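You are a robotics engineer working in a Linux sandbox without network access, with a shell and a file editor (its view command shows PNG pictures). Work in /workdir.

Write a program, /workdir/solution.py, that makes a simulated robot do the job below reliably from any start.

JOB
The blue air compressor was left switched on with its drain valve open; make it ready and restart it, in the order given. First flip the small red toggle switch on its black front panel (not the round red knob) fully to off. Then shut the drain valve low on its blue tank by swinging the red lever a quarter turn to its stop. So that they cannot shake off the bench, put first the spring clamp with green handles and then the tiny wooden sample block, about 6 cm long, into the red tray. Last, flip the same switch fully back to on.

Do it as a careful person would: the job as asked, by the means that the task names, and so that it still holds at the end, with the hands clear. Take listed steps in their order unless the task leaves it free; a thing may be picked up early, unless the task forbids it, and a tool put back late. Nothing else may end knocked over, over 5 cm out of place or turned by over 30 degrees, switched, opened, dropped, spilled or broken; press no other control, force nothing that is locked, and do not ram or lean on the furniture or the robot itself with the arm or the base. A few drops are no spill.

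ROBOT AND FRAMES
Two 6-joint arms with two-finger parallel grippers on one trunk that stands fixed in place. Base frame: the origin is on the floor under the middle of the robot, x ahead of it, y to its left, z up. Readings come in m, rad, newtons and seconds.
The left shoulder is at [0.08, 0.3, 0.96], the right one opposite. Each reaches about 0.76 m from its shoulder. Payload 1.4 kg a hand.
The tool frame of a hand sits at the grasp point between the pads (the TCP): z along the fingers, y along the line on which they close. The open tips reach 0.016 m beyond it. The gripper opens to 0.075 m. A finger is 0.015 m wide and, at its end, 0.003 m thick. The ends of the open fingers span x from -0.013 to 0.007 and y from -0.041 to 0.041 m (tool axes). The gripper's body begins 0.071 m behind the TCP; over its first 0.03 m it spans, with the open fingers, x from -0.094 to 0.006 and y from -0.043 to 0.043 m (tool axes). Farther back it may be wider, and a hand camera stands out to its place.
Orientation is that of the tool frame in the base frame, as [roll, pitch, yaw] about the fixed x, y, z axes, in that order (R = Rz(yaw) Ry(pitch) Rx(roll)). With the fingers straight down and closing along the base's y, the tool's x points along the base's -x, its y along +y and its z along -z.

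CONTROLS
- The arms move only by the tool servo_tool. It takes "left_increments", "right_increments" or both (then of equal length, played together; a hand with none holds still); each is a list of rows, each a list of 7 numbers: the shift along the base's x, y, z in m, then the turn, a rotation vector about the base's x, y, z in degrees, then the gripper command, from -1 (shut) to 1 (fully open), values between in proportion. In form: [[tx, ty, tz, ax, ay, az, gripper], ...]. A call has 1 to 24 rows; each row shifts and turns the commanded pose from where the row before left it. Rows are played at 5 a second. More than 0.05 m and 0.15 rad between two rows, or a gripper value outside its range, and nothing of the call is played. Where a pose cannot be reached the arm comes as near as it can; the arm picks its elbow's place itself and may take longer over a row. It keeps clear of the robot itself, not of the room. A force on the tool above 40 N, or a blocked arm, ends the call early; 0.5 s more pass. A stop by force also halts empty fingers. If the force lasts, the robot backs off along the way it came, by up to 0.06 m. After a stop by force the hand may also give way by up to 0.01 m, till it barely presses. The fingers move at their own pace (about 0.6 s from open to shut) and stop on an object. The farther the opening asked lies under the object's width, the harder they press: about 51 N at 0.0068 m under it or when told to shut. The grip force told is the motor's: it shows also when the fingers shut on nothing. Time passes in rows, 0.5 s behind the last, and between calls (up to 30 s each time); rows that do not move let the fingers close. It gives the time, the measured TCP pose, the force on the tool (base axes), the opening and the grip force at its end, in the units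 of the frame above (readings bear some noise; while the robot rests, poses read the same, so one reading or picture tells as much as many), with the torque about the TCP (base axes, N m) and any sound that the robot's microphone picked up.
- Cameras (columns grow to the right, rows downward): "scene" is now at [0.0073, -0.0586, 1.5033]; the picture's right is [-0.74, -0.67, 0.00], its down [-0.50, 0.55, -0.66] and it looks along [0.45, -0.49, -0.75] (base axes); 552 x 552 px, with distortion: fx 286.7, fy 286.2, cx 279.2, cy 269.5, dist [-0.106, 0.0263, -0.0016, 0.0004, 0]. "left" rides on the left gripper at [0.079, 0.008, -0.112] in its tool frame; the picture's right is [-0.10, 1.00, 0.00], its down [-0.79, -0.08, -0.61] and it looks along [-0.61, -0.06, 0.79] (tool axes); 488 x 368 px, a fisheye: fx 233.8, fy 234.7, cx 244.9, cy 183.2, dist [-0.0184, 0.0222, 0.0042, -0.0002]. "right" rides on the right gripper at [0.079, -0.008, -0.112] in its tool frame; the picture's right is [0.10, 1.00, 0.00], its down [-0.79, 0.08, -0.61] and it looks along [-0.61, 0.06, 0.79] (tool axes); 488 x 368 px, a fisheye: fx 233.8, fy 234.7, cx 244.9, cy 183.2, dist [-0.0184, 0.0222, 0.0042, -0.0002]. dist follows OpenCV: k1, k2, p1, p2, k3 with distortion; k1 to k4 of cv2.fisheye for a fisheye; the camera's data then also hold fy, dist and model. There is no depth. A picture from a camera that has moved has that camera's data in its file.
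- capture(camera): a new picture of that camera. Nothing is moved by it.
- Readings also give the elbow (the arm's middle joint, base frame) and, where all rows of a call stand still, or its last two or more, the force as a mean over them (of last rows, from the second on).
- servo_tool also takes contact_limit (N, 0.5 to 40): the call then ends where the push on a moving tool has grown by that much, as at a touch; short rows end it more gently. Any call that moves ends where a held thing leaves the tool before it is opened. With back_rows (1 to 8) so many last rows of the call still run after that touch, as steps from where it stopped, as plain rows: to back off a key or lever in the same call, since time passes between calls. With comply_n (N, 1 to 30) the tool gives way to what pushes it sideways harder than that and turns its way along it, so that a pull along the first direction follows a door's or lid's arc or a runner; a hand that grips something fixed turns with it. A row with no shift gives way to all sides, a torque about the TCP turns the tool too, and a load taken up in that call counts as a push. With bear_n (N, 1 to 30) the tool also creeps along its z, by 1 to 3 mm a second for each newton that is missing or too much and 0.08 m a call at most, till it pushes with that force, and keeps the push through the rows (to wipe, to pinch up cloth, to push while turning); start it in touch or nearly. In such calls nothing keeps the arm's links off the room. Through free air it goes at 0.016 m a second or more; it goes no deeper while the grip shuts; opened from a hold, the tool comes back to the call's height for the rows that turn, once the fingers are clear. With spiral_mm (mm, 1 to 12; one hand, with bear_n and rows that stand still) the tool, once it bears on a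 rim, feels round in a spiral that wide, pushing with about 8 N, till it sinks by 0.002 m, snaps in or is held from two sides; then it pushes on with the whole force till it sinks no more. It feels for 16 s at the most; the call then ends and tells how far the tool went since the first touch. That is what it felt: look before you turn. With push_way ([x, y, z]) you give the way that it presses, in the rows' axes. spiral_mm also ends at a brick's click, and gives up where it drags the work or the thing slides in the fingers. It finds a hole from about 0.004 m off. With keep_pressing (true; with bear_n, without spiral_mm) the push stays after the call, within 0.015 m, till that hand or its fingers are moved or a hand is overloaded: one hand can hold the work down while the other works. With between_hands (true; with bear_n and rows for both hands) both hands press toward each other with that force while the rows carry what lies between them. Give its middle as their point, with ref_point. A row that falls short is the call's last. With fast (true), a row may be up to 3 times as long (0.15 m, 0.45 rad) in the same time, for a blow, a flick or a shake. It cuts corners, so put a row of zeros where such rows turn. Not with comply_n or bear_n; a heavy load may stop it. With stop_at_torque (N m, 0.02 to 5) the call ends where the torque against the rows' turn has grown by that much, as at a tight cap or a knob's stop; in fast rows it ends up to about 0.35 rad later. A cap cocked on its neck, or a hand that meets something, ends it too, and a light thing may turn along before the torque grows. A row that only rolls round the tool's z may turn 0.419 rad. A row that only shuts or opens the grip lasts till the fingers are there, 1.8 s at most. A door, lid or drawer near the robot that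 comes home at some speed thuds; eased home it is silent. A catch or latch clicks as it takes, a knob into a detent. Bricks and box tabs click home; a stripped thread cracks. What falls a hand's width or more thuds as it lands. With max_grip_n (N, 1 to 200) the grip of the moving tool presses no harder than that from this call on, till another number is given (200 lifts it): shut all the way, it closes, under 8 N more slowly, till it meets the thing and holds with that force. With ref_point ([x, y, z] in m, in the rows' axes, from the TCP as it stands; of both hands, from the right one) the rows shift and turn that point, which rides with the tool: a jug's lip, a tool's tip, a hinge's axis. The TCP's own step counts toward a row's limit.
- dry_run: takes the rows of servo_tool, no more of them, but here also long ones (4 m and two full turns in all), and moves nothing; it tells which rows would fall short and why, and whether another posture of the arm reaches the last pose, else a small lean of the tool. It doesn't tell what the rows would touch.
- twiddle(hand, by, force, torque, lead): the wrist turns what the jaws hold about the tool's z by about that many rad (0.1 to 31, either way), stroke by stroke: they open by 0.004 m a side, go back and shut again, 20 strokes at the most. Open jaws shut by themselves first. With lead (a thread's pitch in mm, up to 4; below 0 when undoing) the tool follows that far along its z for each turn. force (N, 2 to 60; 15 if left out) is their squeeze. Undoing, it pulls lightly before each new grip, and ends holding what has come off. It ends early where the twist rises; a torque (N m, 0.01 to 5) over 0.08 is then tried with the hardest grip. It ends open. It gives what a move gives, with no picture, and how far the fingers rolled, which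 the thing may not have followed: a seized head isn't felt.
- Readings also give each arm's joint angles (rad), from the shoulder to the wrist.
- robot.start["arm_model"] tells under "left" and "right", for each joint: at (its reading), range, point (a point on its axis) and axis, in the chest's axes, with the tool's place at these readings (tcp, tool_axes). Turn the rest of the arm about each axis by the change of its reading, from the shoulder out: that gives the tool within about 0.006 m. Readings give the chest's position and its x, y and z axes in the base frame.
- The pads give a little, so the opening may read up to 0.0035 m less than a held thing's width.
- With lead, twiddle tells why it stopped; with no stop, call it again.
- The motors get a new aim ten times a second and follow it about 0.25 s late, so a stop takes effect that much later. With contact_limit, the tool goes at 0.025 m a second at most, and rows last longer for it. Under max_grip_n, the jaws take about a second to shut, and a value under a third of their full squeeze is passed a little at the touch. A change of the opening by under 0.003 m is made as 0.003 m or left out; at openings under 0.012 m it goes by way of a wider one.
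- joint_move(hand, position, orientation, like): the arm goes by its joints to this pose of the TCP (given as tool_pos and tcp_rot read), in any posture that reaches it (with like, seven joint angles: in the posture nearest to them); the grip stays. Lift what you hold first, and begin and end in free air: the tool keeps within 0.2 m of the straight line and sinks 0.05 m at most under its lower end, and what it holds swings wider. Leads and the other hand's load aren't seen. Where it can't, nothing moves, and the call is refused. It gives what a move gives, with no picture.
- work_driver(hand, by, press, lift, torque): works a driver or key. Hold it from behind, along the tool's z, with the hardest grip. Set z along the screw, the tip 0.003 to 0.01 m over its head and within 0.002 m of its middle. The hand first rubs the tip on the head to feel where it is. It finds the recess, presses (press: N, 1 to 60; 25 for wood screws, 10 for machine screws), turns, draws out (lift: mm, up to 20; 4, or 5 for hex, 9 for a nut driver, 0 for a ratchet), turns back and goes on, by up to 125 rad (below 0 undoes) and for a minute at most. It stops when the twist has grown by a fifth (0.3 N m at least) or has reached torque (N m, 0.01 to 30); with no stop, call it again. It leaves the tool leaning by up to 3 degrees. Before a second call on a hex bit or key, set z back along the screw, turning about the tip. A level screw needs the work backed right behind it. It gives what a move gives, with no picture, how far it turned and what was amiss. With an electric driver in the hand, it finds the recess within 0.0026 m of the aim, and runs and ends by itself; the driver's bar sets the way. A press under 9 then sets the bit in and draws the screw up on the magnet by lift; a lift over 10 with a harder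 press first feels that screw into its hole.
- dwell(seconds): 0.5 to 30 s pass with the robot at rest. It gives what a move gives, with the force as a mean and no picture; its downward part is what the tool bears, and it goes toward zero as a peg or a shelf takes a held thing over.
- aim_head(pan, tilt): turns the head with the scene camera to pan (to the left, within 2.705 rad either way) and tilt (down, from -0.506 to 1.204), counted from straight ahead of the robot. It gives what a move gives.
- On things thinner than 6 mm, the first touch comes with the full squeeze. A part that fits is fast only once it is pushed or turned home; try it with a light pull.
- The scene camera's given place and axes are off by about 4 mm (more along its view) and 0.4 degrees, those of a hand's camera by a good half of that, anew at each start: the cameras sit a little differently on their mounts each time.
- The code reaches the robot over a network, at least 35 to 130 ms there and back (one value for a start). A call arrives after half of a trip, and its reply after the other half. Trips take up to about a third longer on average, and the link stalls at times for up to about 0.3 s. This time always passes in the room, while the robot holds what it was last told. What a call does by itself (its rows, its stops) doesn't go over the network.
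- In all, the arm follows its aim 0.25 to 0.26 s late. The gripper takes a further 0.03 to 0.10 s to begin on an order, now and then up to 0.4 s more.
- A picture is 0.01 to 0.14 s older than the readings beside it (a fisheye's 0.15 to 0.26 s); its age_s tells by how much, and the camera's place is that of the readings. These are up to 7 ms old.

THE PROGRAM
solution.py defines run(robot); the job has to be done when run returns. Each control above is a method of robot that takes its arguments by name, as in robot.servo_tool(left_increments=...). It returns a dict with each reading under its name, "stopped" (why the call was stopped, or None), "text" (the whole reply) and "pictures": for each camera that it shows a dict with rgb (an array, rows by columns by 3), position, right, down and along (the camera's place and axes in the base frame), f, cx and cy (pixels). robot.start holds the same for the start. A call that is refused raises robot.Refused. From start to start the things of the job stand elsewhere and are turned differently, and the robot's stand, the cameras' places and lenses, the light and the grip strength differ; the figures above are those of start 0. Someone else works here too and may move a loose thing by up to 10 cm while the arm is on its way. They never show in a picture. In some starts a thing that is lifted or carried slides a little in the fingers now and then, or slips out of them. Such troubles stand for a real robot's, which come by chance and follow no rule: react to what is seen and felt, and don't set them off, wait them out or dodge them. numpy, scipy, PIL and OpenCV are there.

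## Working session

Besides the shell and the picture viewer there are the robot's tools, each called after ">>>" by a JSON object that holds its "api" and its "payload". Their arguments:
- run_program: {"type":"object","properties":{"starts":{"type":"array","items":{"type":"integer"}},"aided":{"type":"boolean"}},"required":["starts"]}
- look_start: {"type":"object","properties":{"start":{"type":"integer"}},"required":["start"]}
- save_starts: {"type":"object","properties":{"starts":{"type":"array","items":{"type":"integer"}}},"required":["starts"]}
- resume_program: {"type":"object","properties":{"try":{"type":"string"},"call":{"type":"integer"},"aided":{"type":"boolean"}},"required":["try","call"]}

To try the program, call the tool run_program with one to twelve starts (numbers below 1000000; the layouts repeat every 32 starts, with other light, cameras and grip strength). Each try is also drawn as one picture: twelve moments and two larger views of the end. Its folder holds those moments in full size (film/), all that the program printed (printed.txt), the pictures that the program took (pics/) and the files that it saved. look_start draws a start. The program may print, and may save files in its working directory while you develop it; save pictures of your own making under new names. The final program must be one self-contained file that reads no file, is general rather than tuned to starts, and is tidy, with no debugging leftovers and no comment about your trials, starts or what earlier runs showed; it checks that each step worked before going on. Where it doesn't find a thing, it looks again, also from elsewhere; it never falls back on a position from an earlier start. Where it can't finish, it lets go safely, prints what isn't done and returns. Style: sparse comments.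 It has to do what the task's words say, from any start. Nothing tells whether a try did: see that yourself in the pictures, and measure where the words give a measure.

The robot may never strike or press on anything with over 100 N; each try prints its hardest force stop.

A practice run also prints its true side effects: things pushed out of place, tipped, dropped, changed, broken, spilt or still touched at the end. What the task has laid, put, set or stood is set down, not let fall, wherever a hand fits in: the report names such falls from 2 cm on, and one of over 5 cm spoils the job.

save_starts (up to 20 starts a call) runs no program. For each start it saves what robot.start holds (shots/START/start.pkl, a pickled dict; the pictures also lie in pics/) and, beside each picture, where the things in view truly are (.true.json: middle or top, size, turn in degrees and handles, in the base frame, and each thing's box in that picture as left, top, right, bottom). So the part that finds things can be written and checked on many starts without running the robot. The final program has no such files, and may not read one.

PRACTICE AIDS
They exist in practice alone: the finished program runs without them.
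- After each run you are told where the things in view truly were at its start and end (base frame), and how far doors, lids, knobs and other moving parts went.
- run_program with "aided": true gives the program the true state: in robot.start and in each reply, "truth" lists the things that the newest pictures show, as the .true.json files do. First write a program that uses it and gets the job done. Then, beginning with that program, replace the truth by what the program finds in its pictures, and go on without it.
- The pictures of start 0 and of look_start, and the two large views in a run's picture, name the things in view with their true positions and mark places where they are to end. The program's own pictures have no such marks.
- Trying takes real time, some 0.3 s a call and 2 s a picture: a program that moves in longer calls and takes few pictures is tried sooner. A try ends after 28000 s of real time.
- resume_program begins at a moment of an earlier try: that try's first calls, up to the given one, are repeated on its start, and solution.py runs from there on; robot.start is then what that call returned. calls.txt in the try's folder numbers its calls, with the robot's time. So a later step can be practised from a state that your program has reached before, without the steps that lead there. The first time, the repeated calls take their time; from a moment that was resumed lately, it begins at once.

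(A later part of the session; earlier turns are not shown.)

```bash
cd /workdir; cat dev/parts/00_head* dev/parts/50_arm*
```

```text
"""Switch the compressor off, shut its drain valve, clear clamp and block into the tray, switch it on."""
import copy
import itertools
from typing import NamedTuple

import cv2
import numpy as np
from scipy.optimize import least_squares
from scipy.spatial import ConvexHull
from scipy.spatial.transform import Rotation

UP = np.array([0.0, 0.0, 1.0])
DEG = np.pi / 180
BENCH = 0.88




class Trouble(Exception):
    """A step cannot be done."""


class Arm:
    """One arm. `read` holds its joint readings; `error`, which the hand camera measures, makes them true."""

    FRICTION = np.array([4, 14, 8, 6, 5, 3]) * 1e-3
    STIFFNESS = np.array([80, 80, 80, 10, 10, 10])
    DOUBT = np.array([12, 15, 20, 45, 35, 35]) * 1e-3

    def __init__(self, world, robot, side):
        self.world, self.robot, self.side, self.sign = world, robot, side, 1 if side == 'left' else -1
        self.chain = Chain(robot.start['arm_model'][side], np.array(robot.start['chest position']))
        self.error, self.grip = np.zeros(6), 1.0
        self.load, self.origin = [], None  # the parts of a held thing in the tool frame, and where it was taken
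        self.note(robot.start)
        self.aim, self.adrift = self.read.copy(), False
        self.drag = np.array([-self.FRICTION, self.FRICTION])  # how far each joint trails its aim, either way
        view, (p, R) = View(robot.start['pictures'][side]), self.pose()
        self.camera = view.moved(R.T @ (view.p - p), R.T @ view.R)

    def note(self, reply):
        R = Rotation.from_euler('xyz', reply[self.side + '_tcp_rot']).as_matrix()
        self.read = self.chain.ik(np.array(reply[self.side + '_tool_pos']), R)[0]
        self.width, self.reply = reply[self.side + '_width'], reply
        self.force = np.array(reply[self.side + '_ft_force'])  # dev

    @property
    def q(self):
        return self.read + self.error

    def pose(self):
        return self.chain.fk(self.q)

    def solve(self, p, R):
        """Joint angles for poses, the elbow never quite straight, and the angle that is left to the nearest joint limit."""
        q, beyond = self.chain.ik(p, R)
        spare = np.minimum(q - self.error - self.chain.low - [0, 0, 0.25, 0, 0, 0], self.chain.high - q + self.error)
        q = q + np.maximum(0.2 - q[..., 2:3], 0) * [0, -0.5, 1, -0.5, 0, 0]
        return q, np.where(beyond > 0, -1.0, spare.min(-1))

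    def raised(self, q, height):
        """The shoulder alone lifts the hand: nearly straight up, and within reach from any posture."""
        radius = np.linalg.norm((self.chain.fk(q)[0] - self.chain.base)[..., :2], axis=-1) - self.chain.links[0]
        return q - (height / radius)[..., None] * np.eye(6)[1]

    def gaps(self, q, opening, poses, without=()):
        """Clearance of the fingers with the space between them, that of the rest, and the height of all but the tips."""
        p, R = self.chain.fk(q)
        fingers, rest, roots = hand_points(opening)
        between = box((0,), np.linspace(0.004 - opening / 2, opening / 2 - 0.004, 11), (0.012,))
        fingers, between, roots, rest = (carried(points, p, R) for points in (np.vstack([fingers, *self.load]), between, roots, rest))
        joints = self.chain.joints(q)
        links = np.stack([joints[..., 1, :] * (1 - t) + joints[..., 2, :] * t for t in (0.0, 0.4, 0.7, 1.0)] +
                         [joints[..., 3, :] + 0.01 * UP], -2)
        gap = [distance(points, poses, without).min(-1) for points in (fingers, between, roots, rest, links)]
        return (np.min([gap[0], gap[1] - 0.004, gap[2] - 0.003], 0), np.minimum(gap[3], gap[4] - LINK_RADIUS),
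                np.concatenate([roots[..., 2], rest[..., 2], links[..., 2] - LINK_RADIUS], -1).min(-1) - BENCH)

    def between(self, knots, step):
        """Joint angles along a path, the TCP going about `step` from one to the next."""
        out = [knots[0]]
        for a, b in zip(knots[:-1], knots[1:]):
            p, R = self.chain.fk(np.linspace(a, b, 9))
            turns = Rotation.from_matrix(R[1:] @ np.swapaxes(R[:-1], 1, 2)).magnitude()
            length = 8 * max(np.linalg.norm(np.diff(p, axis=0), axis=1).max(), 0.3 * turns.max())
            out += list(np.linspace(a, b, int(length / step) + 2)[1:])
        return np.array(out)

    def play(self, aims, step=0.035, **options):
        """Leads the motors' aim through these readings. False if the robot stopped on the way or cut the aim short."""
        aims = np.clip(aims, self.chain.low + [0.01, 0.01, 0.15, 0.01, 0.01, 0.01], self.chain.high - 0.01)
        p, R = self.chain.fk(self.between([self.aim, *aims], step))
        turns = Rotation.from_matrix(R[1:] @ np.swapaxes(R[:-1], 1, 2)).as_rotvec(degrees=True)
        rows = np.c_[np.diff(p, axis=0), turns, np.full(len(turns), self.grip)]
        for part in np.array_split(rows, (len(rows) + 23) // 24):
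            reply = self.robot.servo_tool(**{self.side + '_increments': part.tolist()}, **options)
            self.note(reply)
            if reply['stopped'] or 'out of reach' in reply['text']:
                for arm in self.world.arms:
                    arm.aim, arm.adrift = arm.read.copy(), True
                trace('STOPPED', reply['stopped'])  # dev
                return False
        self.aim = aims[-1]
        return True

    def off(self, reading):
        """How far the hand is from where it would be at these readings: shift and turn."""
        p, R = self.chain.fk(np.array([self.read, reading]))
        return np.array([np.linalg.norm(p[0] - p[1]), Rotation.from_matrix(R[0] @ R[1].T).magnitude()])

    def go(self, *path, step=0.035, within=None):
        """Moves through true joint angles, each aimed ahead by what friction holds it back. False if it is blocked."""
        path = np.array(path) - self.error
        for _ in range(5 if within else 1):
            start, lead, aims = self.read, self.aim - self.read, []
            for a, b in zip([start, *path], path):
                lead = np.select([b - a > 0.002, b - a < -0.002],
                                 [np.maximum(lead, self.drag[1]), np.minimum(lead, self.drag[0])], lead)
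                aims += [a + lead, b + lead]
            if not self.play(aims, step):
                return False
            lag, moved = self.aim - self.read, self.read - start
            trace('  go', self.side[0], _, np.round((self.chain.fk(self.read)[0] - self.chain.fk(path[-1])[0]) * 1000, 1), '%.1f deg' % (self.off(path[-1])[1] / DEG), 'moved', np.round(moved * 1000), 'lag', np.round(lag * 1000), level=2)  # dev
            if (self.off(self.aim) > (0.04, 0.09)).any():
                trace('BLOCKED')  # dev
                self.play([self.read])
                self.adrift = True
                return False
            if len(path) == 1 and np.abs(moved).max() < 0.4:
                self.drag += 0.5 * (lag - self.drag) * (np.outer([-1, 1], moved) > 0.003)
            if within and (self.off(path[-1]) < (within, 12 * within)).all():
                break
            path = path[-1:]
        return True

    def press(self, force):
        """Pushes with the fingertips by setting each joint's aim off as far as its stiffness asks."""
        p, R = self.chain.fk(self.read + np.vstack([np.zeros(6), 1e-5 * np.eye(6)]))
        tips = p + R @ TIP
        self.play([self.read + (tips[1:] - tips[0]) / 1e-5 @ force / self.STIFFNESS], step=0.02)

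    def recover(self):
        """After a stop the motors' aim is not known; a move by the joints, in free air, sets it anew."""
        if self.adrift:
            keys = {'position': '_tool_pos', 'orientation': '_tcp_rot', 'like': '_joint angles'}
            try:
                reply = self.robot.joint_move(hand=self.side, **{k: self.reply[self.side + v] for k, v in keys.items()})
            except self.robot.Refused:
                return
            self.aim, self.adrift = self.read.copy(), False
            self.note(reply)

    def close_in(self, way):
        """Goes forward to way(0) in stages, which makes up errors without any joint turning back."""
        p, R = self.chain.fk(way(0.0))
        if not (self.go(way(0.025)) and self.go(way(0.02), within=0.003) and self.go(way(0.015), way(0.0), step=0.005)):
            return False
        # What then lacks in depth is hardly made up, for the tips may be touching.
        lacking = max((p - self.pose()[0]) @ R[:, 2] - 0.002, 0)
        return lacking < 0.007 and self.go(self.solve(p - lacking * R[:, 2], R)[0], within=0.004)

    def draw_back(self, way):
        p, R = self.pose()
        self.go(self.solve(p - way * R[:, 2], R)[0], step=0.008)

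    def set_grip(self, width):
        self.grip = float(np.clip(2 * width / 0.075 - 1, -1, 1))

    def open_to(self, width, **options):
        self.set_grip(width)
        self.play([self.aim], **options)

    def travel(self, goal, poses, within=None):
        """Goes to `goal` over the things on the bench, raising both ends of the way as much as is needed."""
        self.recover()
        start, routes = self.q, []
        for up, down in itertools.product((0.0, 0.05, 0.12, 0.22), repeat=2):
            a, b = self.raised(start, up), self.raised(goal, down)
            for fold in (0.0, 0.5):
                middle = (a + b) / 2 + fold * np.array([0, -1.0, 0.8, 0, 0, 0])
                knots = [start] + [a] * (up > 0) + [middle] * (fold > 0) + [b] * (down > 0) + [goal]
                if (np.array(knots[1:-1]).reshape(-1, 6) > self.chain.high - 0.03).any():
                    continue
                q = self.between(knots, 0.02)
                fingers, rest, height = self.gaps(q, self.width, poses)
                p, R = self.chain.fk(q)
                tips = carried(np.vstack([TIP, *self.load]), p, R)[..., 2].min(-1) - BENCH
                away = np.minimum(*(np.linalg.norm((p - end)[:, :2], axis=1) for end in p[[0, -1]]))
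                gap = np.minimum(np.minimum(fingers, rest), np.where(away > 0.03, np.minimum(tips, height) - CLUTTER, 1))
                cost = short(gap, 0.045).sum() + 0.004 * len(q)
                if self.load:  # what slips out of the fingers has to stay on the bench
                    cost += (short(self.world.from_edge(p), 0.14) * np.maximum(tips, 0) / 0.03).sum()
                routes.append((cost, gap.min() - min(gap[0], gap[-1], 0.02), knots))
        _, margin, knots = min(routes, key=lambda route: route[0] + 100 * (route[1] < -0.008))
        trace(' travel', self.side, len(knots), 'cost %.2f margin %.3f' % (_, margin), level=2)  # dev
        if margin < -0.008:
            raise Trouble('no free way for the %s arm' % self.side)
        if not self.go(*knots[1:], within=within):
            raise Trouble('the %s arm was stopped on its way' % self.side)

    def views(self, view):
        """A picture of the hand camera as a function that gives its View for any joint angles."""
        view = view.moved(self.camera.p, self.camera.R).without(hand_parts(self.width)[:3] + self.load, 4)

        def at(q):
            p, R = self.chain.fk(q)
            return view.moved(p + R @ view.p, R @ view.R)
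        return at

    def look(self):
        """A new picture, as a function that gives its View for any joint error."""
        self.note(self.robot.dwell(seconds=0.5))
        at, read = self.views(View(self.robot.capture(camera=self.side)['pictures'][self.side])), self.read
        return lambda error: at(read + error)

    def measured(self, views, marks):
        """The joint error with which shapes of known place fit a picture best."""
        fits = [refine(lambda x: (views(x), marks), guess, self.error, self.DOUBT, (20, 14, 10, 6, 4, 3))
                for guess in (self.error, align(views, self.error, self.DOUBT, marks))]
        return max(fits, key=lambda x: np.dot(*match(views(x), marks)) - 0.02 * (((x - self.error) / self.DOUBT) ** 2).sum())

    def vantage(self, q, shape, poses):
        """Joint angles that hover near `q` and bring as much of a shape into sight as can be."""
        (p, R), at = self.chain.fk(q), self.views(self.camera)
        shift, height = np.array(list(itertools.product((-0.03, 0.0, 0.03, 0.06, 0.09), (HOVER, HOVER + 0.03)))).T
        q, spare = self.solve(p + np.outer(shift, R[:, 0] * [1, 1, 0]) / np.hypot(*R[:2, 0]), R)
        q = self.raised(q, height)
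        fingers, rest, height_of_rest = self.gaps(q, 0.075, poses)
        sight = [np.mean([match(view.moved(view.p + [*off, 0], view.R), shape)[1] for off in grid(0.02, 0.02)[::2]])
                 for view in map(at, q)]
        cost = 2 * height + np.abs(shift) / 2 + 2 * short(np.minimum(fingers, rest), 0.035) + (spare < 0.04) * 10
        return q[(cost + short(height_of_rest, CLUTTER) - sight).argmin()]

    def lookout(self, place, poses):
        """The cost and the joint angles for seeing all round a place from as steeply above as can be."""
        heading = np.arctan2(*(place - self.chain.base[:2])[::-1])
        slant, yaw, pitch, roll = DEG * np.array(list(itertools.product(
            range(0, 41, 10), range(-40, 41, 20), range(30, 91, 10), range(-110, 111, 55)))).T
        R = tool_rot(heading + yaw, pitch, roll)
        p = np.r_[place, BENCH] + 0.27 * (rot(2, heading) @ rot(1, -slant))[..., 2] - R @ self.camera.p
        q, spare = self.solve(p, R)
        view, around = self.camera.without(hand_parts(self.width)[:3], 4), grid(0.13, 0.065) + place
        hidden = sample(view.hidden.astype(np.float32), view.project((np.c_[around, np.full(25, BENCH)] - p[:, None]) @ R), 1.0)
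        cost = 3 * hidden.mean(1) + slant + 0.1 * np.abs(q - self.q).max(1) + 10 * (spare < 0.05)
        best = np.argsort(cost)[:80]
        cost = cost[best] + 10 * short(np.min(self.gaps(q[best], self.width, poses), 0), 0.04)
        return cost.min(), q[best[cost.argmin()]]

    def hidden_in(self, view):
        joints = self.chain.joints(self.q)
        cube = box(*[(-0.034, 0.034)] * 3) @ rot(2, self.q[0]).T
        links = np.vstack([np.linspace(a, b, 6) for a, b in zip(joints[:-1], joints[1:])])[:, None] + cube
        parts = [*links, *(carried(part, *self.pose()) for part in hand_parts(self.width))]
        return view.without([part for part in parts if ((part - view.p) @ view.R[:, 2]).min() > 0.05], 4)
```

```bash
cd /workdir; cat dev/parts/80_carry* dev/parts/90_run*
```

```text
# Carrying: arm, hold and resting place are chosen together by what they cost in clearance and reach.

RELEASE = 0.014


class Hold(NamedTuple):
    """A hand's pose in the frame of the thing that it takes."""
    p: np.ndarray
    R: np.ndarray
    opening: float

    def at(self, pose, floor=0.0):
        turn = rot(2, pose[..., 2])
        return apply(turn, self.p) + pose * [1, 1, 0] + (BENCH + floor) * UP, turn @ self.R

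    def on(self, form):
        tip = form.tip or (0, 0, 0)
        return Hold(tipping(tip) @ self.p + tip[2] * UP, tipping(tip) @ self.R, self.opening)


class Way(NamedTuple):
    """A way to hold a thing, the fingers leaning about the line on which they close. It is set down with a sideways tilt."""
    arm: Arm
    thing: Thing
    grip: Grip
    heading: float
    lean: float
    tilt: float

    def hold(self, margin=RELEASE, tilt=None):
        opening = min(self.grip.width + margin, 0.074)
        R = rot(2, self.heading) @ rot(0, self.tilt if tilt is None else tilt) @ rot(1, self.lean) @ np.diag([-1.0, 1.0, -1.0])
        p = -R @ [-0.002, 0, 0.008]
        p[2] = -0.007 - (box((-0.01, 0.007), (-opening / 2, opening / 2), TIP[2:]) @ R[2]).min()
        return Hold(p + self.grip.middle, R, opening)

    def fits(self):
        """Whether the hand keeps clear of those parts of the thing that it does not take."""
        def gap(margin, part):
            hold = self.hold(margin, 0.0)
            return clearance(carried(hand_points(hold.opening)[part], hold.p, hold.R), self.thing.shape)
        return gap(0.028, 1) > 0.008 and gap(0.028, 0) > 0.003 and gap(0.004, 0) > -0.002

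    def strain(self, world, hold, poses, floor=0.0, leeway=0.0):
        """How awkward it is to come down on the thing at these poses."""
        q, spare = self.arm.solve(*hold.at(poses, floor))
        cost, fine = np.full(len(q), np.inf), spare > 0.04
        if fine.any():
            column = self.arm.raised(q[fine, None], np.array([0, 0.025, 0.06, HOVER]))
            fingers, rest, height = np.min(self.arm.gaps(column, hold.opening, world.poses, [self.thing.name]), -1)
            fingers, rest = fingers + leeway, rest + leeway
            cost[fine] = np.where((fingers > 0.001) & (rest > 0.005) & (height > 0.012), 0, np.inf)
            cost[fine] += 3 * short(fingers, 0.015) + 3 * short(rest, 0.028) + 8 * short(rest, 0.017)
            cost[fine] += short(height, 0.04) + short(spare[fine], 0.25)
        return cost

    def joints(self, world, hold, pose, height=0.0):
        return self.arm.raised(self.arm.solve(*hold.at(pose, world.floor(pose)))[0], height)

    def holding(self):
        return self.arm.width > 0.003 and abs(self.arm.width + 0.002 - self.grip.width) < 0.008

    def dislike(self):
        """Upright fingers are best, and a camera low over the bench sees little."""
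        hold = self.hold()
        camera = hold.p + hold.R @ self.arm.camera.p
        return self.grip.dislike + self.lean ** 2 + 3 * abs(self.tilt) + 6 * short(camera[2], 0.09)

    def pick(self, world):
        """The cost and the hold for taking the thing where it lies; after setbacks, less clearance will do."""
        pose, leeway, options = world.poses[self.thing.name], 0.002 * min(world.setbacks, 2), []
        for margin, tilt in itertools.product((0.028, 0.016), [tilt for tilt in self.grip.tilts if tilt * self.tilt >= 0]):
            hold = self.hold(margin, tilt).on(world.forms[self.thing.name])
            away = np.abs(self.joints(world, hold, pose, HOVER) - self.arm.q).max()
            cost = 3 * abs(tilt) + self.dislike() + 2 * short(hold.opening - self.grip.width, 0.028) + 0.25 * min(away, 0.8)
            options.append((cost + self.strain(world, hold, pose[None], world.floor(pose), leeway)[0], hold))
        return min(options, key=lambda option: option[0])

    def landings(self, world, poses, costs):
        """The most promising of these resting places, no two nearly the same, with their full costs."""
        hold = self.hold()
        p, R = hold.at(poses)
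        spare = self.arm.solve(p, R)[1]
        fine = np.flatnonzero((spare > 0.04) & np.isfinite(costs))
        gap = distance(carried(np.vstack(hand_points(hold.opening))[::3], p[fine], R[fine]), world.poses,
                       [self.thing.name, 'compressor']).min(1)
        guess = (costs + short(spare, 0.25))[fine] + 4 * short(gap, 0.02)
        order = fine[distinct(poses[fine], np.where(gap > 0, guess, np.inf), 60)]
        return poses[order], costs[order] + self.strain(world, hold, poses[order])


def distinct(poses, costs, count):
    """Indices of the cheapest poses, of those that are nearly the same only one."""
    order = np.argsort(costs)[:np.isfinite(costs).sum()]
    first = np.unique(np.round(poses[order] / [0.02, 0.02, 0.6]), axis=0, return_index=True)[1]
    return order[np.sort(first)[:count]]


def ways(world, thing):
    options = [Way(arm, thing, grip, grip.heading + flip, lean * DEG, 0.0)
               for arm, grip, flip, lean in itertools.product(world.arms, thing.grips, (0, np.pi), range(-48, 49, 8))]
    return [way._replace(tilt=tilt) for way in options if way.fits() for tilt in (way.grip.tilts if thing is CLAMP else [0.0])]


def footprints(world, thing, places, step):
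    """Poses of a thing at these places, how far each is from other things, and the points that it covers."""
    tray = world.poses['tray']
    poses = np.array([(*place, tray[2] + yaw) for place in places for yaw in np.arange(0, 2 * np.pi, step)])
    corners = np.unique(np.vstack([np.vstack([c, (c + c.mean(0)) / 2]) for _, c in thing.shape]) * [1, 1, 0], axis=0)
    points = carried(corners + (BENCH + 0.01) * UP, poses * [1, 1, 0], rot(2, poses[:, 2]))
    return poses, distance(points, world.poses, [thing.name]).min(1), points


def tightness(gap):
    return 8 * short(gap, 0.022) + 10 * short(gap, 0.012)


def tray_places(world, thing):
    tray = world.poses['tray']
    poses, gap, points = footprints(world, thing, grid(0.1, 0.0075) @ rot(2, tray[2])[:2, :2].T + tray[:2], 15 * DEG)
    keep = world.in_tray(points).all(1) & (gap > 0.003)
    poses, costs = poses[keep], tightness(gap[keep])
    if thing.name == 'clamp':  # it has to leave room for the block
        following = world.forms.get('block', FORMS['block'][0])
        free, wanted, worth = tray_places(world, following), [], []
        for way in ways(world, following._replace(grips=following.grips[:2])):
            places, prices = way.landings(world, *free)
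            wanted.append(places * [1, 1, 0] + np.outer(places[:, 2] % np.pi, UP))
            worth.append(prices + (min(way.pick(world)[0], 2.5) if 'block' in world.poses else 0))
        wanted, worth = np.vstack(wanted), np.concatenate(worth)
        best = distinct(wanted, worth, 400)
        points = carried(lattice(following.shape[0][1] * [1, 1, 0.5]) + BENCH * UP, wanted[best] * [1, 1, 0], rot(2, wanted[best, 2]))
        costs += [np.min(worth[best] + tightness(distance(points, {'clamp': pose}).min(1)), initial=15) for pose in poses]
    return poses, costs


def plan_carry(world, name, may_relay):
    """The way to hold a thing, and a place on the bench if it first has to be put nearer."""
    thing = world.forms[name].level()
    free, options = tray_places(world, thing), ways(world, thing)
    taking = np.array([way.pick(world)[0] for way in options])
    laying = np.array([way.landings(world, *free)[1].min(initial=np.inf) for way in options])
    if laying.min() == np.inf and name == 'block' and 'clamp' in world.poses:
        return plan_carry(world, 'clamp', False)  # to make room
    k = (taking + laying).argmin()
    best = taking[k] + laying[k], k, None
    if may_relay and best[0] > laying.min() + 3:
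        area = placed(box(np.arange(-0.36, -0.17, 0.02), np.arange(-0.17, 0.08, 0.024), (0,)), world.poses['compressor'])
        poses, gap, points = footprints(world, thing, area[:, :2], 20 * DEG)
        gap = np.minimum(gap, world.from_edge(points).min(1) - 0.01)
        keep = (gap > 0.025) & ~world.in_tray(points).any(1)
        poses = poses[keep]
        rest = laying + [way.dislike() for way in options]
        onward = np.min([options[j].strain(world, options[j].hold(0.028, 0.0), poses) + rest[j]
                         for j in rest.argsort()[:12]], 0) + short(gap[keep], 0.05) + 2
        for k in taking.argsort()[:12]:
            places, costs = options[k].landings(world, poses, onward)
            if taking[k] + costs.min(initial=np.inf) < best[0]:
                best = taking[k] + costs.min(), k, places[costs.argmin()]
    cost, k, relay = best
    if cost == np.inf:
        world.confirm(name)
        raise Trouble('the %s is out of reach' % name)
    trace('carry', name, options[k].arm.side, 'cost %.2f pick %.2f lay %.2f (best %.2f) lean %.0f tilt %.0f width %.3f ' % (cost, taking[k], laying[k], laying.min(), options[k].lean / DEG, options[k].tilt / DEG, options[k].grip.width), 'RELAY' * (relay is not None))  # dev
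    return options[k], relay


def differs(a, b):
    return np.hypot(*(a - b)[:2]) > 0.015 or abs(wrap(a[2] - b[2])) > 0.15


def take(world, way):
    """Comes down on a thing, looking at it from two heights, and lifts it. False if it has to be planned anew."""
    arm, name = way.arm, way.thing.name
    world.employ(arm)
    limit, near, misses = way.pick(world)[0] + 1.5 + world.setbacks, False, 0
    for _ in range(7):
        (cost, hold), form, before = way.pick(world), world.forms[name], world.poses[name]
        if cost > limit or form.level() is not way.thing:
            return False
        arm.set_grip(hold.opening)
        if near:
            arm.travel(way.joints(world, hold, before, 0.04), world.poses, within=0.004)
        else:
            arm.travel(arm.vantage(way.joints(world, hold, before), at_pose(form.shape, before), world.poses), world.poses)
        seen = world.look_down(arm, world.looks_of(name), before)
        if not seen and not near:
            world.confirm(name)
            return False
        misses, same = misses + (not seen), not differs(before, world.poses[name])
        if near and same and (seen or misses > 1):
            break
        near = seen and same
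    else:
        return False
    (cost, hold), form = way.pick(world), world.forms[name]
    if cost > limit or form.level() is not way.thing:
        return False
    pose = world.poses.pop(name)
    world.handled.add(name)
    world.laid.discard(name)
    arm.set_grip(hold.opening)
    above, spare = arm.solve(*hold.at(pose, world.floor(pose) + 0.025))
    arm.go(above if spare > 0.06 else way.joints(world, hold, pose, 0.025), within=0.002)
    if descend(arm, way.joints(world, hold, pose), 0.012):
        arm.go(way.joints(world, hold, pose), step=0.012, within=0.002)
        arm.play([arm.read])
        arm.open_to(0.0, max_grip_n=200)
    trace('gripped', name, arm.width, np.round((arm.pose()[0] - hold.at(pose)[0]) * 1000), arm.force)  # dev
    if not way.holding():
        arm.open_to(hold.opening)
        arm.go(arm.raised(arm.q, HOVER))
        return False
    arm.load, arm.origin = [(corners - hold.p) @ hold.R for _, corners in form.shape], arm.q
    arm.go(arm.raised(arm.q, HOVER), step=0.02)
    trace('lifted', name, arm.width)  # dev
    return way.holding()


def descend(arm, q, slack):
    """Lowers a hand gently. False if it comes to rest on something on the way."""
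    return arm.go(q, step=0.015) and arm.pose()[0][2] < arm.chain.fk(q)[0][2] + slack


def berth(world, way, like=None):
    """The best pose in the tray for the held thing: of equal ones that most like a former choice, and none that failed."""
    poses, costs = way.landings(world, *tray_places(world, way.thing))
    if costs.min(initial=np.inf) == np.inf:
        raise Trouble('no room for the %s in the tray' % way.thing.name)

    def apart(pose):
        return np.linalg.norm((poses - pose)[:, :2], axis=1) + 0.1 * np.abs(wrap(poses[:, 2] - pose[2]))
    costs += sum(5 * short(apart(pose), 0.05) for pose in world.failed[way.thing.name])
    costs += 0 if like is None else 3 * apart(like)
    trace('berth', np.round(poses[costs.argmin()] - world.poses['tray'], 3), '%.2f' % costs.min())  # dev
    return poses[costs.argmin()]


def approach(world, way):
    """Brings the held thing over the tray, and settles on a pose there by a look from the hand."""
    arm, pose = way.arm, berth(world, way)
    for _ in range(3):
        tray, before = world.poses['tray'], pose
        arm.travel(arm.vantage(way.joints(world, way.hold(), pose), at_pose(TRAY.shape, tray), world.poses), world.poses)
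        seen = world.look_down(arm, [TRAY], tray)
        if not seen and not world.spot(world.overview(tray[:2]), [TRAY], 0.6):
            raise Trouble('the tray is not where it was')
        if way.thing.name == 'block' and 'clamp' in world.poses:
            world.look_down(arm, [world.forms['clamp']], world.poses['clamp'], 0.03)
        pose = berth(world, way, pose)
        if seen and not differs(tray, world.poses['tray']) and abs(wrap(pose[2] - before[2])) < 0.6:
            break
    return pose


def lay(world, way, relay):
    """Sets the held thing down in the tray or at the relay place, and looks where it has come to lie."""
    arm, hold, name = way.arm, way.hold(), way.thing.name
    pose = approach(world, way) if relay is None else relay
    arm.travel(way.joints(world, hold, pose, 0.08), world.poses, within=0.003)
    if not way.holding():
        raise Trouble('the %s slipped' % name)
    above, down = (way.joints(world, hold, pose, height) for height in (0.025, -0.005))
    slack = min(0.018 + 0.004 * len(world.failed[name]), 0.03)
    if not (descend(arm, above, slack) and arm.go(above, within=0.003) and descend(arm, down, slack + 0.005)):
        trace('NOT DOWN', np.round((arm.pose()[0] - hold.at(pose, world.floor(pose))[0]) * 1000), arm.force)  # dev
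        arm.go(arm.raised(arm.q, 0.06), step=0.02)
        world.failed[name].append(pose)
        raise Trouble('the %s did not get down' % name)
    trace('down', arm.width, np.round((arm.pose()[0] - hold.at(pose, world.floor(pose))[0]) * 1000), arm.force)  # dev
    arm.open_to(hold.opening)
    arm.load, down = [], arm.q
    world.laid.add(name)
    world.forms[name] = way.thing
    arm.go(arm.raised(down, 0.08), step=0.02)
    arm.travel(arm.vantage(down, at_pose(way.thing.shape, pose), world.poses), world.poses)
    if not world.look_down(arm, world.looks_of(name), pose):
        world.look_over(name, pose)
    if world.forms[name].tip:
        world.failed[name].append(pose)


def let_go(world):
    """Whatever still hangs in a hand is set down where it was taken."""
    for arm in world.arms:
        if arm.load and arm.width > 0.003:
            arm.travel(arm.raised(arm.origin, HOVER), world.poses)
            arm.go(arm.raised(arm.origin, 0.025), arm.origin, step=0.015, within=0.003)
            arm.open_to(min(arm.width + RELEASE, 0.075))
            arm.go(arm.raised(arm.q, HOVER))
        arm.load = []


def locate(world, name):
    """Finds a thing with the head camera, else with the hand cameras from all over the work place."""
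    world.employ(None)
    world.poses.pop(name, None)
    for turn in (0.0, 0.35, -0.35):
        world.employ(None)
        view = world.overview(rot(2, turn)[:2, :2] @ world.centre)
        world.get_bearings(view)
        for other in FORMS.keys() - {name}:
            world.spot(view, world.looks_of(other), 0.8)
        if world.spot(view, world.looks_of(name), min(0.62 + 0.06 * len(world.refuted), 0.8), world.refuted):
            if not world.in_tray(world.poses[name]) or world.confirm(name):
                return
    places = list(placed(box((-0.32, -0.16), (0.0, -0.19, 0.19), (0,)), world.poses['compressor']))
    places.insert(0 if name in world.handled else len(places), world.poses['tray'])
    if not any(world.look_over(name, np.r_[place[:2], 0.0]) for place in places):
        world.handled.add(name)
        raise Trouble('the %s was not found' % name)


def stowed(world, name):
    """Whether a thing has been set down in the tray, not fallen into it, and lies there without leaning."""
    if name not in world.poses:
        locate(world, name)
    corners = placed(world.forms[name].corners(), world.poses[name])
    if world.mended[name] > 5:  # it cannot be taken up again, and has to stay as it is
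        return world.in_tray(corners.mean(0))
    return name in world.laid and not world.forms[name].tip and world.in_tray(corners, 0.01).all()


def put_in_tray(world, *names):
    """Sees to it that these things lie in the tray, one after the other."""
    world.refuted, relays = [], 0
    locate(world, names[-1])
    for _ in range(14):
        name = next((name for name in names if not stowed(world, name)), None)
        if name is None:
            return
        world.mended[name] += world.in_tray(world.poses[name])
        try:
            way, relay = plan_carry(world, name, relays < 2)
            if take(world, way):
                lay(world, way, relay)
                relays, world.setbacks = relays + (relay is not None), 0
                continue
        except Trouble as trouble:
            print('Trying again:', trouble)
        world.setbacks += 1
        let_go(world)
    raise Trouble('the %s did not get into the tray' % names[-1])


def run(robot):
    world = World(robot)
    steps = [('switch off', set_control, SWITCH, -SWITCH_THROW), ('drain valve shut', set_control, VALVE, 0.0),
             ('clamp into the tray', put_in_tray, 'clamp'), ('block into the tray', put_in_tray, 'clamp', 'block'),
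             ('switch on', set_control, SWITCH, SWITCH_THROW)]
    world.wake()
    for _ in range(4):
        try:
            let_go(world)
            world.survey()
            while steps:
                label, action, *arguments = steps[0]
                action(world, *arguments)
                print('Done:', label)
                steps.pop(0)
            break
        except (Trouble, robot.Refused, ValueError, LookupError) as trouble:
            trace('TROUBLE', __import__('traceback').format_exc())  # dev
            print('Trouble:', trouble)
    try:
        let_go(world)
        world.employ(None)
    except (Trouble, robot.Refused) as trouble:
        print('Trouble:', trouble)
    if steps:
        print('Not done:', ', '.join(step[0] for step in steps))
```

```bash
cd /workdir; cat dev/parts/60_world* dev/parts/40_room*
```

```text
class World:
    """What is known of the bench: poses (x, y, yaw) of its things and the angles of switch and lever."""

    def __init__(self, robot):
        self.robot, self.arms = robot, [Arm(self, robot, side) for side in ('left', 'right')]
        self.poses, self.forms, self.angles = {}, {}, np.array([SWITCH_THROW, np.pi / 2])
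        self.seen_from = {}  # each arm finds the compressor a few millimetres elsewhere
        self.refuted = []  # places where the head camera saw a thing and the hand camera did not
        self.failed = {name: [] for name in FORMS}  # poses at which a thing did not come to lie flat
        self.mended = dict.fromkeys(FORMS, 0)  # how often a thing in the tray was to be taken up again
        self.handled, self.laid, self.setbacks = set(), set(), 0
        self.edge, self.timber_score = -1.0, 0.66
        self.eye = self.without_arms(View(robot.start['pictures']['scene']))
        self.centre = self.eye.onto_level(self.eye.p + self.eye.R[:, 2], BENCH)

    def rest(self, arm):
        """A posture high up and off to the side of the work."""
        dx, dy = self.centre - arm.chain.base[:2]
        return np.array([np.clip(np.arctan2(dy, dx) + arm.sign * 70 * DEG, -1.6, 1.6), -0.5, 1.75, 0.55, 0, 0])

    def wake(self):
        for arm in self.arms:
            p, R = arm.pose()
            lifted = arm.solve(p + np.linspace(0, max(BENCH + 0.1 - p[2], 0), 3)[1:, None] * UP, R)[0]
            arm.go(*lifted, arm.raised(lifted[-1], 0.12), np.r_[arm.q[0], self.rest(arm)[1:]], self.rest(arm))

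    def employ(self, arm):
        """Parks all arms but this one."""
        for other in self.arms:
            if other is not arm and np.abs(other.q - self.rest(other)).max() > 0.25:
                other.travel(self.rest(other), self.poses)

    def overview(self, spot):
        """A picture of the head camera, aimed at a spot on the bench."""
        self.robot.aim_head(pan=float(np.arctan2(spot[1], spot[0])),
                            tilt=float(min(np.arctan2(self.eye.p[2] - BENCH, np.hypot(*spot)), 1.2)))
        self.robot.dwell(seconds=0.5)
        return self.without_arms(View(self.robot.capture(camera='scene')['pictures']['scene']))

    def without_arms(self, view):
        for arm in self.arms:
            view = arm.hidden_in(view)
        return view

    def survey(self):
        """Finds compressor and tray with the head camera, and the timber that stands in the way."""
        first, self.seen_from = self.centre, {}
        for turn in (0.0, 0.3, -0.3, 0.7, -0.7, 1.2, -1.2):
            self.centre = rot(2, turn)[:2, :2] @ first
            self.employ(None)
            pose = find_compressor(self.overview(self.centre), compressor_shape(*self.angles))
            if pose is None:
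                continue
            self.poses['compressor'], self.centre = pose, placed(np.array([-0.26, -0.03, 0]), pose)[:2]
            self.employ(None)
            view = self.overview(rot(2, turn / 2)[:2, :2] @ self.centre)
            if self.get_bearings(view):
                self.mind_timber(self.eye)
                for name in FORMS:
                    self.spot(view, self.looks_of(name), 0.62)
                return
        raise Trouble('compressor and tray were not found')

    def get_bearings(self, view):
        """Places compressor, bench edge, tray and timber by a picture of the head camera. False if it shows no tray."""
        shape, old = compressor_shape(*self.angles), self.poses['compressor']
        self.shift_to(refine(lambda x: (view, at_pose(shape, x)), old, old, (0.02, 0.02, 0.05)))
        self.edge = bench_edge(view, self.poses['compressor'])
        if not self.spot(view, [TRAY], 0.6):
            return False
        self.mind_timber(view)
        return True

    def shift_to(self, compressor):
        """The things keep their places to the compressor when a camera sees that a little elsewhere."""
        shift = (compressor - self.poses['compressor']) * [1, 1, 0]
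        self.poses = {name: pose + shift for name, pose in self.poses.items()} | {'compressor': compressor}

    def mind_timber(self, view):
        if self.timber_score < 0.8:
            self.timber_score = self.spot(view, [TIMBER], self.timber_score) or self.timber_score

    def looks_of(self, name):
        return FORMS[name] if name in self.handled else FORMS[name][:1]

    def keep(self, thing, pose):
        if thing is TRAY and 'tray' in self.poses:
            for name in FORMS.keys() & self.poses:
                if self.in_tray(self.poses[name]):
                    self.poses[name] = self.poses[name] + [*(pose - self.poses['tray'])[:2], 0]
        self.forms[thing.name], self.poses[thing.name] = thing, pose
        if thing.name == 'clamp' and 'block' in self.poses and distance(np.r_[self.poses['block'][:2], BENCH], {'clamp': pose}) <= 0:
            del self.poses['block']

    def others(self, *names):
        """The parts of the things on the bench but these."""
        shapes = {key: thing.shape for key, thing in self.forms.items() if key not in names}
        shapes['compressor'] = [(None, HOUSING), (None, TANK)]
        return [placed(corners, self.poses[key]) for key in shapes.keys() & self.poses for _, corners in shapes[key]]

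    def in_tray(self, places, slack=0.0):
        x, y, yaw = self.poses['tray']
        return (np.abs((places[..., :2] - [x, y]) @ rot(2, yaw)[:2, :2]) - slack < TRAY_FLOOR_HALF).all(-1)

    def from_edge(self, places):
        x, y, yaw = self.poses['compressor']
        return (places[..., :2] - [x, y]) @ [np.cos(yaw), np.sin(yaw)] - self.edge

    def floor(self, pose):
        return TRAY_FLOOR * self.in_tray(pose)

    def edges(self, thing, pose):
        """The parts of a thing that it is fitted by, raised if it lies in the tray."""
        lift = self.floor(pose) * UP if thing.grips else 0.0
        return [(channel, corners + lift) for channel, corners in thing.shape[:thing.known_by]]

    def propped(self, thing, pose):
        """Whether a pose is clearly tipped, and such that the thing could rest in it against another."""
        corners = placed(thing.corners(), pose)
        points = np.linspace(corners[:, None], corners[None], 5).reshape(-1, 3)
        low, high = corners[:, 2].min() - BENCH, corners[:, 2].max() - BENCH
        return (-0.012 < low < TRAY_TOP + 0.012 and high > 0.035 and abs(thing.tip[1]) < 70 * DEG and
                distance(points, self.poses, [thing.name]).min() < 0.015)

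    def belief(self, view, thing, pose):
        """The rating of a thing at a pose, without what stands in front of it; 0 where it cannot be."""
        if self.from_edge(pose) < 0:
            return 0.0
        if not thing.grips:
            return rating(view, thing, pose)
        ends = placed(np.vstack([np.vstack([c, c.mean(0)]) for _, c in self.edges(thing, pose)]), pose)
        if thing.tip and not self.propped(thing, pose):
            return 0.0
        sight = (view.p - ends) / np.linalg.norm(view.p - ends, axis=1, keepdims=True)
        rays = ends + np.arange(0, 0.12, 0.004)[:, None, None] * sight
        screens = [placed(piece, self.poses[name]) for name in self.forms.keys() & self.poses.keys() - {thing.name, 'block'}
                   for ranges, outside in box_distances(rays, name, self.poses[name]) if outside.min() < 0
                   for piece in pieces(*ranges)]
        return rating(view.without(screens + self.others(thing.name, 'tray', 'timber', 'block'), 0), thing, pose, self.floor(pose))

    def spot(self, view, forms, least, not_at=()):
        """Looks for a thing all over the work place. Its rating, or 0 if it is not found."""
        name, found = forms[0].name, [(0.0, 0.0, None, None)]
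        beyond = [] if view.fisheye else [placed(box((self.edge - 0.02, self.edge - 0.3), (y, y + 0.1), (0,)),
                                                 self.poses['compressor']) for y in np.arange(-0.5, 0.5, 0.1)]
        areas = [(view.without(beyond + (self.others(name) if name != 'tray' else []), 1), self.centre, 0.36)]
        if forms[0].grips:
            areas.append((view.without(self.others(name, 'tray'), 0), self.poses['tray'][:2], 0.12))
        for rank, thing in enumerate(forms):
            for part, centre, reach in areas:
                for pose in candidates(part, thing, centre, reach, 0.12):
                    pose = fitted(part, self.edges(thing, pose), pose)
                    if all(np.hypot(*(pose - p)[:2]) > 0.03 for p in not_at):
                        score = self.belief(part, thing, pose)
                        far = max(np.hypot(*(pose[:2] - self.centre)) - 0.25, 0)
                        found.append((score - far - 0.1 * (rank > 0) if score > least else 0.0, score, thing, pose))
            if max(entry[0] for entry in found) > 0.7:
                break
        merit, score, thing, pose = max(found, key=lambda entry: entry[0])
        trace('spot', name, np.round(sorted((f[0] for f in found), reverse=True)[:4], 2), versus(name, pose))  # dev
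        if merit > 0:
            self.keep(thing, pose)
            snap(view, [at_pose(thing.shape, pose)], name)  # dev
        return score if merit > 0 else 0.0

    def landmarks(self, arm, views, with_tray):
        """The known things that a hand's picture shows, and the arm's error as measured by them."""
        compressor = at_pose(compressor_shape(*self.angles), self.poses['compressor'])[2:]
        for marks in [at_pose(TRAY.shape, self.poses['tray']) + compressor] * with_tray + [compressor]:
            if match(views(arm.error), marks)[1].sum() > 0.35:
                error = arm.measured(views, marks)
                clear, sight = match(views(error), marks)
                sure = clear @ sight > 1.2 if marks is compressor else clear[0] > 0.75 and sight[0] > 0.3
                if sure and np.abs((error - arm.error) / arm.DOUBT).max() < 3:
                    return marks, error
        return [], arm.error

    def look_down(self, arm, forms, near, reach=0.13):
        """Looks for a thing with the hand camera, and measures the arm's error by it and by its neighbours."""
        views, name = arm.look(), forms[0].name
        marks, error = self.landmarks(arm, views, name != 'tray')
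        searched = views(error).without(self.others(name, 'tray', 'clamp', 'block'), 2)

        def fit(thing, pose, doubt=(0.006, 0.006, 0.06), reach=22 if name == 'tray' else 10, marks=marks, error=error):
            guess, doubt = np.r_[error, pose, thing.tip], np.r_[arm.DOUBT, doubt, (0.3, 0.3, 0.02)[:len(thing.tip)]]
            x = refine(lambda x: (views(x[:6]), at_pose(self.edges(thing.tipped(x[9:]), pose), x[6:9]) + marks),
                       guess, guess, doubt, [r for r in (45, 30, 22, 15, 10, 7, 5, 3, 2) if r <= reach])
            thing, x = thing.tipped(x[9:]), x[:9]
            expected = np.hypot(*(x[6:8] - near[:2])) < 0.025 and abs(wrap(x[8] - near[2], thing.period)) < 0.2
            score = self.belief(views(x[:6]), thing, x[6:]) + 0.15 * expected
            fits.append((score - 0.1 * (thing is not forms[0]) - 0.05 * (not marks), score, thing, x))

        def best():
            return max(fits, key=lambda entry: entry[0])[1:]

        fits, known = [], self.forms.get(name, forms[0])
        fit(known, near)
        if name == 'tray' and best()[0] < 0.9:
            fit(TRAY, near, marks=[], error=arm.measured(views, at_pose(TRAY.shape, near)))
        if name == 'clamp' and best()[0] < 1:
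            fit(known, near, reach=45)
            fit(known, near, reach=22, marks=[], error=arm.error)
        for thing in forms:
            if best()[0] < (1.0 if thing.tip else 0.85):
                for pose in candidates(searched, thing, near[:2], reach, 0.045):
                    fit(thing, pose, (0.05, 0.05, 0.5))
        score, thing, x = best()
        if score < (0.8 if name == 'block' and np.hypot(*(x[6:8] - near[:2])) > 0.025 else 0.62):
            trace('look', name, 'NOT SEEN %.2f' % score); snap(views(error), [marks] * bool(marks), 'miss')  # dev
            return False
        x[8] = near[2] + wrap(x[8] - near[2], thing.period)
        trace('look', name, arm.side, '%.2f' % score, np.round(np.array(thing.tip) * [57, 57, 1000][:len(thing.tip)]), 'EDGE' * (thing is CLAMP_ON_EDGE), 'marks %d' % len(marks), np.round(x[:6] * 1000), 'dp', np.round((arm.chain.fk(arm.read + x[:6])[0] - arm.chain.fk(arm.read)[0]) * 1000), 'change', np.round((x[6:] - near) * [1000, 1000, 57]), versus(name, x[6:]))  # dev
        snap(views(x[:6]), [at_pose(self.edges(thing, x[6:]), x[6:]) + marks], name)  # dev
        arm.error = x[:6]
        self.keep(thing, x[6:])
        self.mind_timber(views(arm.error))
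        return True

    def look_over(self, name, near):
        """Looks for a thing from above a place, with the hand that gets there best."""
        (cost, q), arm = min(((arm.lookout(near[:2], self.poses), arm) for arm in self.arms), key=lambda o: o[0][0])
        trace('lookout', arm.side, '%.2f' % cost, np.round(q, 2))  # dev
        if cost > 4:
            return False
        self.employ(arm)
        arm.travel(q, self.poses)
        return self.look_down(arm, self.looks_of(name), near, 0.17)

    def confirm(self, name):
        """Looks from above for a thing whose place is in doubt, and strikes that place off if it is not there."""
        if not self.look_over(name, self.poses[name]):
            self.refuted.append(self.poses.pop(name))
        return name in self.poses

    def look_at_panel(self, arm):
        """Measures the arm's error against the compressor, and reads switch and lever."""
        views, guess = arm.look(), np.r_[0.8 * arm.error, self.poses['compressor'], self.angles]
        doubt = np.r_[arm.DOUBT, 0.006, 0.006, 0.02, 0.4, 0.4]

        def model(x):
            return views(x[:6]), at_pose(compressor_shape(*x[9:]), x[6:9])

        def fit(marks):
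            x = refine(model, np.r_[arm.measured(views, marks), guess[6:]], guess, doubt, (12, 8, 6, 4))
            for part, control in enumerate((SWITCH, VALVE)):
                trials = [np.r_[x[:9 + part], angle, x[10 + part:]] for angle in np.linspace(*control.ends, 13)]
                x = max(trials, key=lambda trial: redness(*model(trial), part))
            x = refine(model, x, np.r_[guess[:9], x[9:]], doubt, (5, 4, 3, 2))
            return x, *match(*model(x))
        shape = model(guess)[1]
        for marks in (shape[2:], shape, shape[:5]):
            x, clear, sight = fit(marks)
            if clear.sum() > 3.3:
                break
        snap(model(x)[0], [model(x)[1]], 'panel')  # dev
        trace('panel', arm.side, np.round(x[:6] * 1000), 'dp', np.round((arm.chain.fk(arm.read + x[:6])[0] - arm.chain.fk(arm.read)[0]) * 1000), 'angles', np.round(x[9:] / DEG, 1), 'true', now('compressor switch'), now('tank drain valve'), np.round(clear, 1), np.round(sight[:2], 1))  # dev
        if clear.sum() <= 3.3:
            return np.zeros(2, bool)
        read = (clear[:2] > 0.55) & (sight[:2] > 0.4)
        arm.error, self.angles = x[:6], np.where(read, x[9:], self.angles)
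        self.shift_to(x[6:9])
        self.seen_from[arm] = x[6:9]
        return read


# Clearance: a hand is a cloud of points, a thing on the bench a few boxes (x, y, z ranges in its own frame).

PADDLE_BOX = ((-0.025, 0.0), (-0.097, -0.083), (0.164, 0.192))
LEVER_BOX = ((-0.012, 0.03), (-0.105, -0.05), (0.04, 0.096))
BOXES = {
    'compressor': [((0.0, 0.15), (-0.128, 0.128), (0.152, 0.37)), ((-0.012, 0.0), (-0.082, 0.082), (0.22, 0.262)),
                   ((-0.022, 0.0), (-0.02, 0.02), (0.158, 0.198)), ((-0.03, 0.0), (0.08, 0.12), (0.15, 0.2)),
                   ((0.015, 0.145), (-0.172, 0.172), (0.0, 0.16)), ((0.006, 0.15), (-0.132, -0.104), (0.0, 0.028)),
                   PADDLE_BOX, LEVER_BOX],
    'tray': [((-0.124, 0.124), sorted((s * 0.081, s * 0.089)), (0.0, TRAY_TOP)) for s in (-1, 1)] +
            [(sorted((s * 0.115, s * 0.124)), (-0.089, 0.089), (0.0, TRAY_TOP)) for s in (-1, 1)],
    'timber': [((-0.08, 0.08), (-0.019, 0.019), (0.0, 0.089))],
    'clamp': [((-0.02, 0.062), (-0.024, 0.024), (0.0, 0.02)), ((-0.055, -0.02), (-0.034, 0.034), (0.0, 0.02)),
              ((-0.087, -0.055), (-0.044, 0.044), (0.0, 0.02))],
    'block': [((-0.03, 0.03), (-0.015, 0.015), (0.0, 0.019))]}
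# Unknown things are taken to be low where the work is done, and tall to either side of it.
CLUTTER = 0.06
BOXES['compressor'] += [((-0.6, 0.2), sorted((s * 0.43, s * 1.2)), (0.0, 0.16)) for s in (-1, 1)]
LINK_RADIUS = 0.05
HOVER = 0.1


def lattice(corners, step=0.025):
    """Points over the faces of the box around these corners."""
    low, high = corners.min(0), corners.max(0)
    points = box(*(np.linspace(a, b, int((b - a) / step) + 2) for a, b in zip(low, high)))
    return points[(np.isclose(points, low) | np.isclose(points, high)).any(1)]


def pieces(x, y, z, step=0.04):
    """A box cut up so that a fisheye hardly bends the edges of a piece."""
    xs, ys = (np.linspace(a, b, int((b - a) / step) + 2) for a, b in (x, y))
    return [box(xs[i:i + 2], ys[j:j + 2], z) for i in range(len(xs) - 1) for j in range(len(ys) - 1)]


def hand_points(opening):
    """The points of the fingers, of the rest of the hand, and of the fingers' thick roots."""
    finger, _, *rest = hand_parts(opening)
    stations = finger.reshape(4, 4, 3)
    rings = np.vstack([np.linspace(a, b, 4, endpoint=False) for a, b in zip(stations[:2], stations[1:])])
    finger = np.vstack([rings.reshape(-1, 3), (rings[:, 1] + rings[:, 3]) / 2])
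    root = np.linspace(stations[2, 1], stations[2, 3], 6)
    return np.vstack([finger, finger * [1, -1, 1]]), np.vstack([*map(lattice, rest)]), np.vstack([root, root * [1, -1, 1]])


def box_distances(points, name, pose, without=()):
    """For each box of a thing: its ranges, and how far the points lie outside it."""
    x, y, z = np.moveaxis(((points - [*pose[:2], BENCH]) @ rot(2, pose[2])).astype(np.float32), -1, 0)
    for ranges in BOXES[name]:
        if ranges not in without:
            dx, dy, dz = (np.maximum(low - v, v - high) for v, (low, high) in zip((x, y, z), ranges))
            outside = np.sqrt(np.maximum(dx, 0) ** 2 + np.maximum(dy, 0) ** 2 + np.maximum(dz, 0) ** 2)
            yield ranges, outside + np.minimum(np.maximum(np.maximum(dx, dy), dz), 0)


def distance(points, poses, without=()):
    """From each point to the nearest box of the things at these poses."""
    nearest = np.full(points.shape[:-1], 1.0, np.float32)
    for name, pose in poses.items():
        if name not in without:
            for _, outside in box_distances(points, name, pose, without):
                nearest = np.minimum(nearest, outside)
    return nearest


def clearance(points, shape):
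    """About how far the nearest of these points lies outside a shape."""
    faces = [ConvexHull(corners).equations for _, corners in shape if np.ptp(corners[:, 2])]
    return min((points @ planes[:, :3].T + planes[:, 3]).max(1).min() for planes in faces)


def carried(points, p, R):
    return p[..., None, :] + points @ np.swapaxes(R, -1, -2)


def short(value, wanted):
    """By what share a value falls short of what is wanted, squared."""
    return np.maximum(1 - value / wanted, 0) ** 2
```

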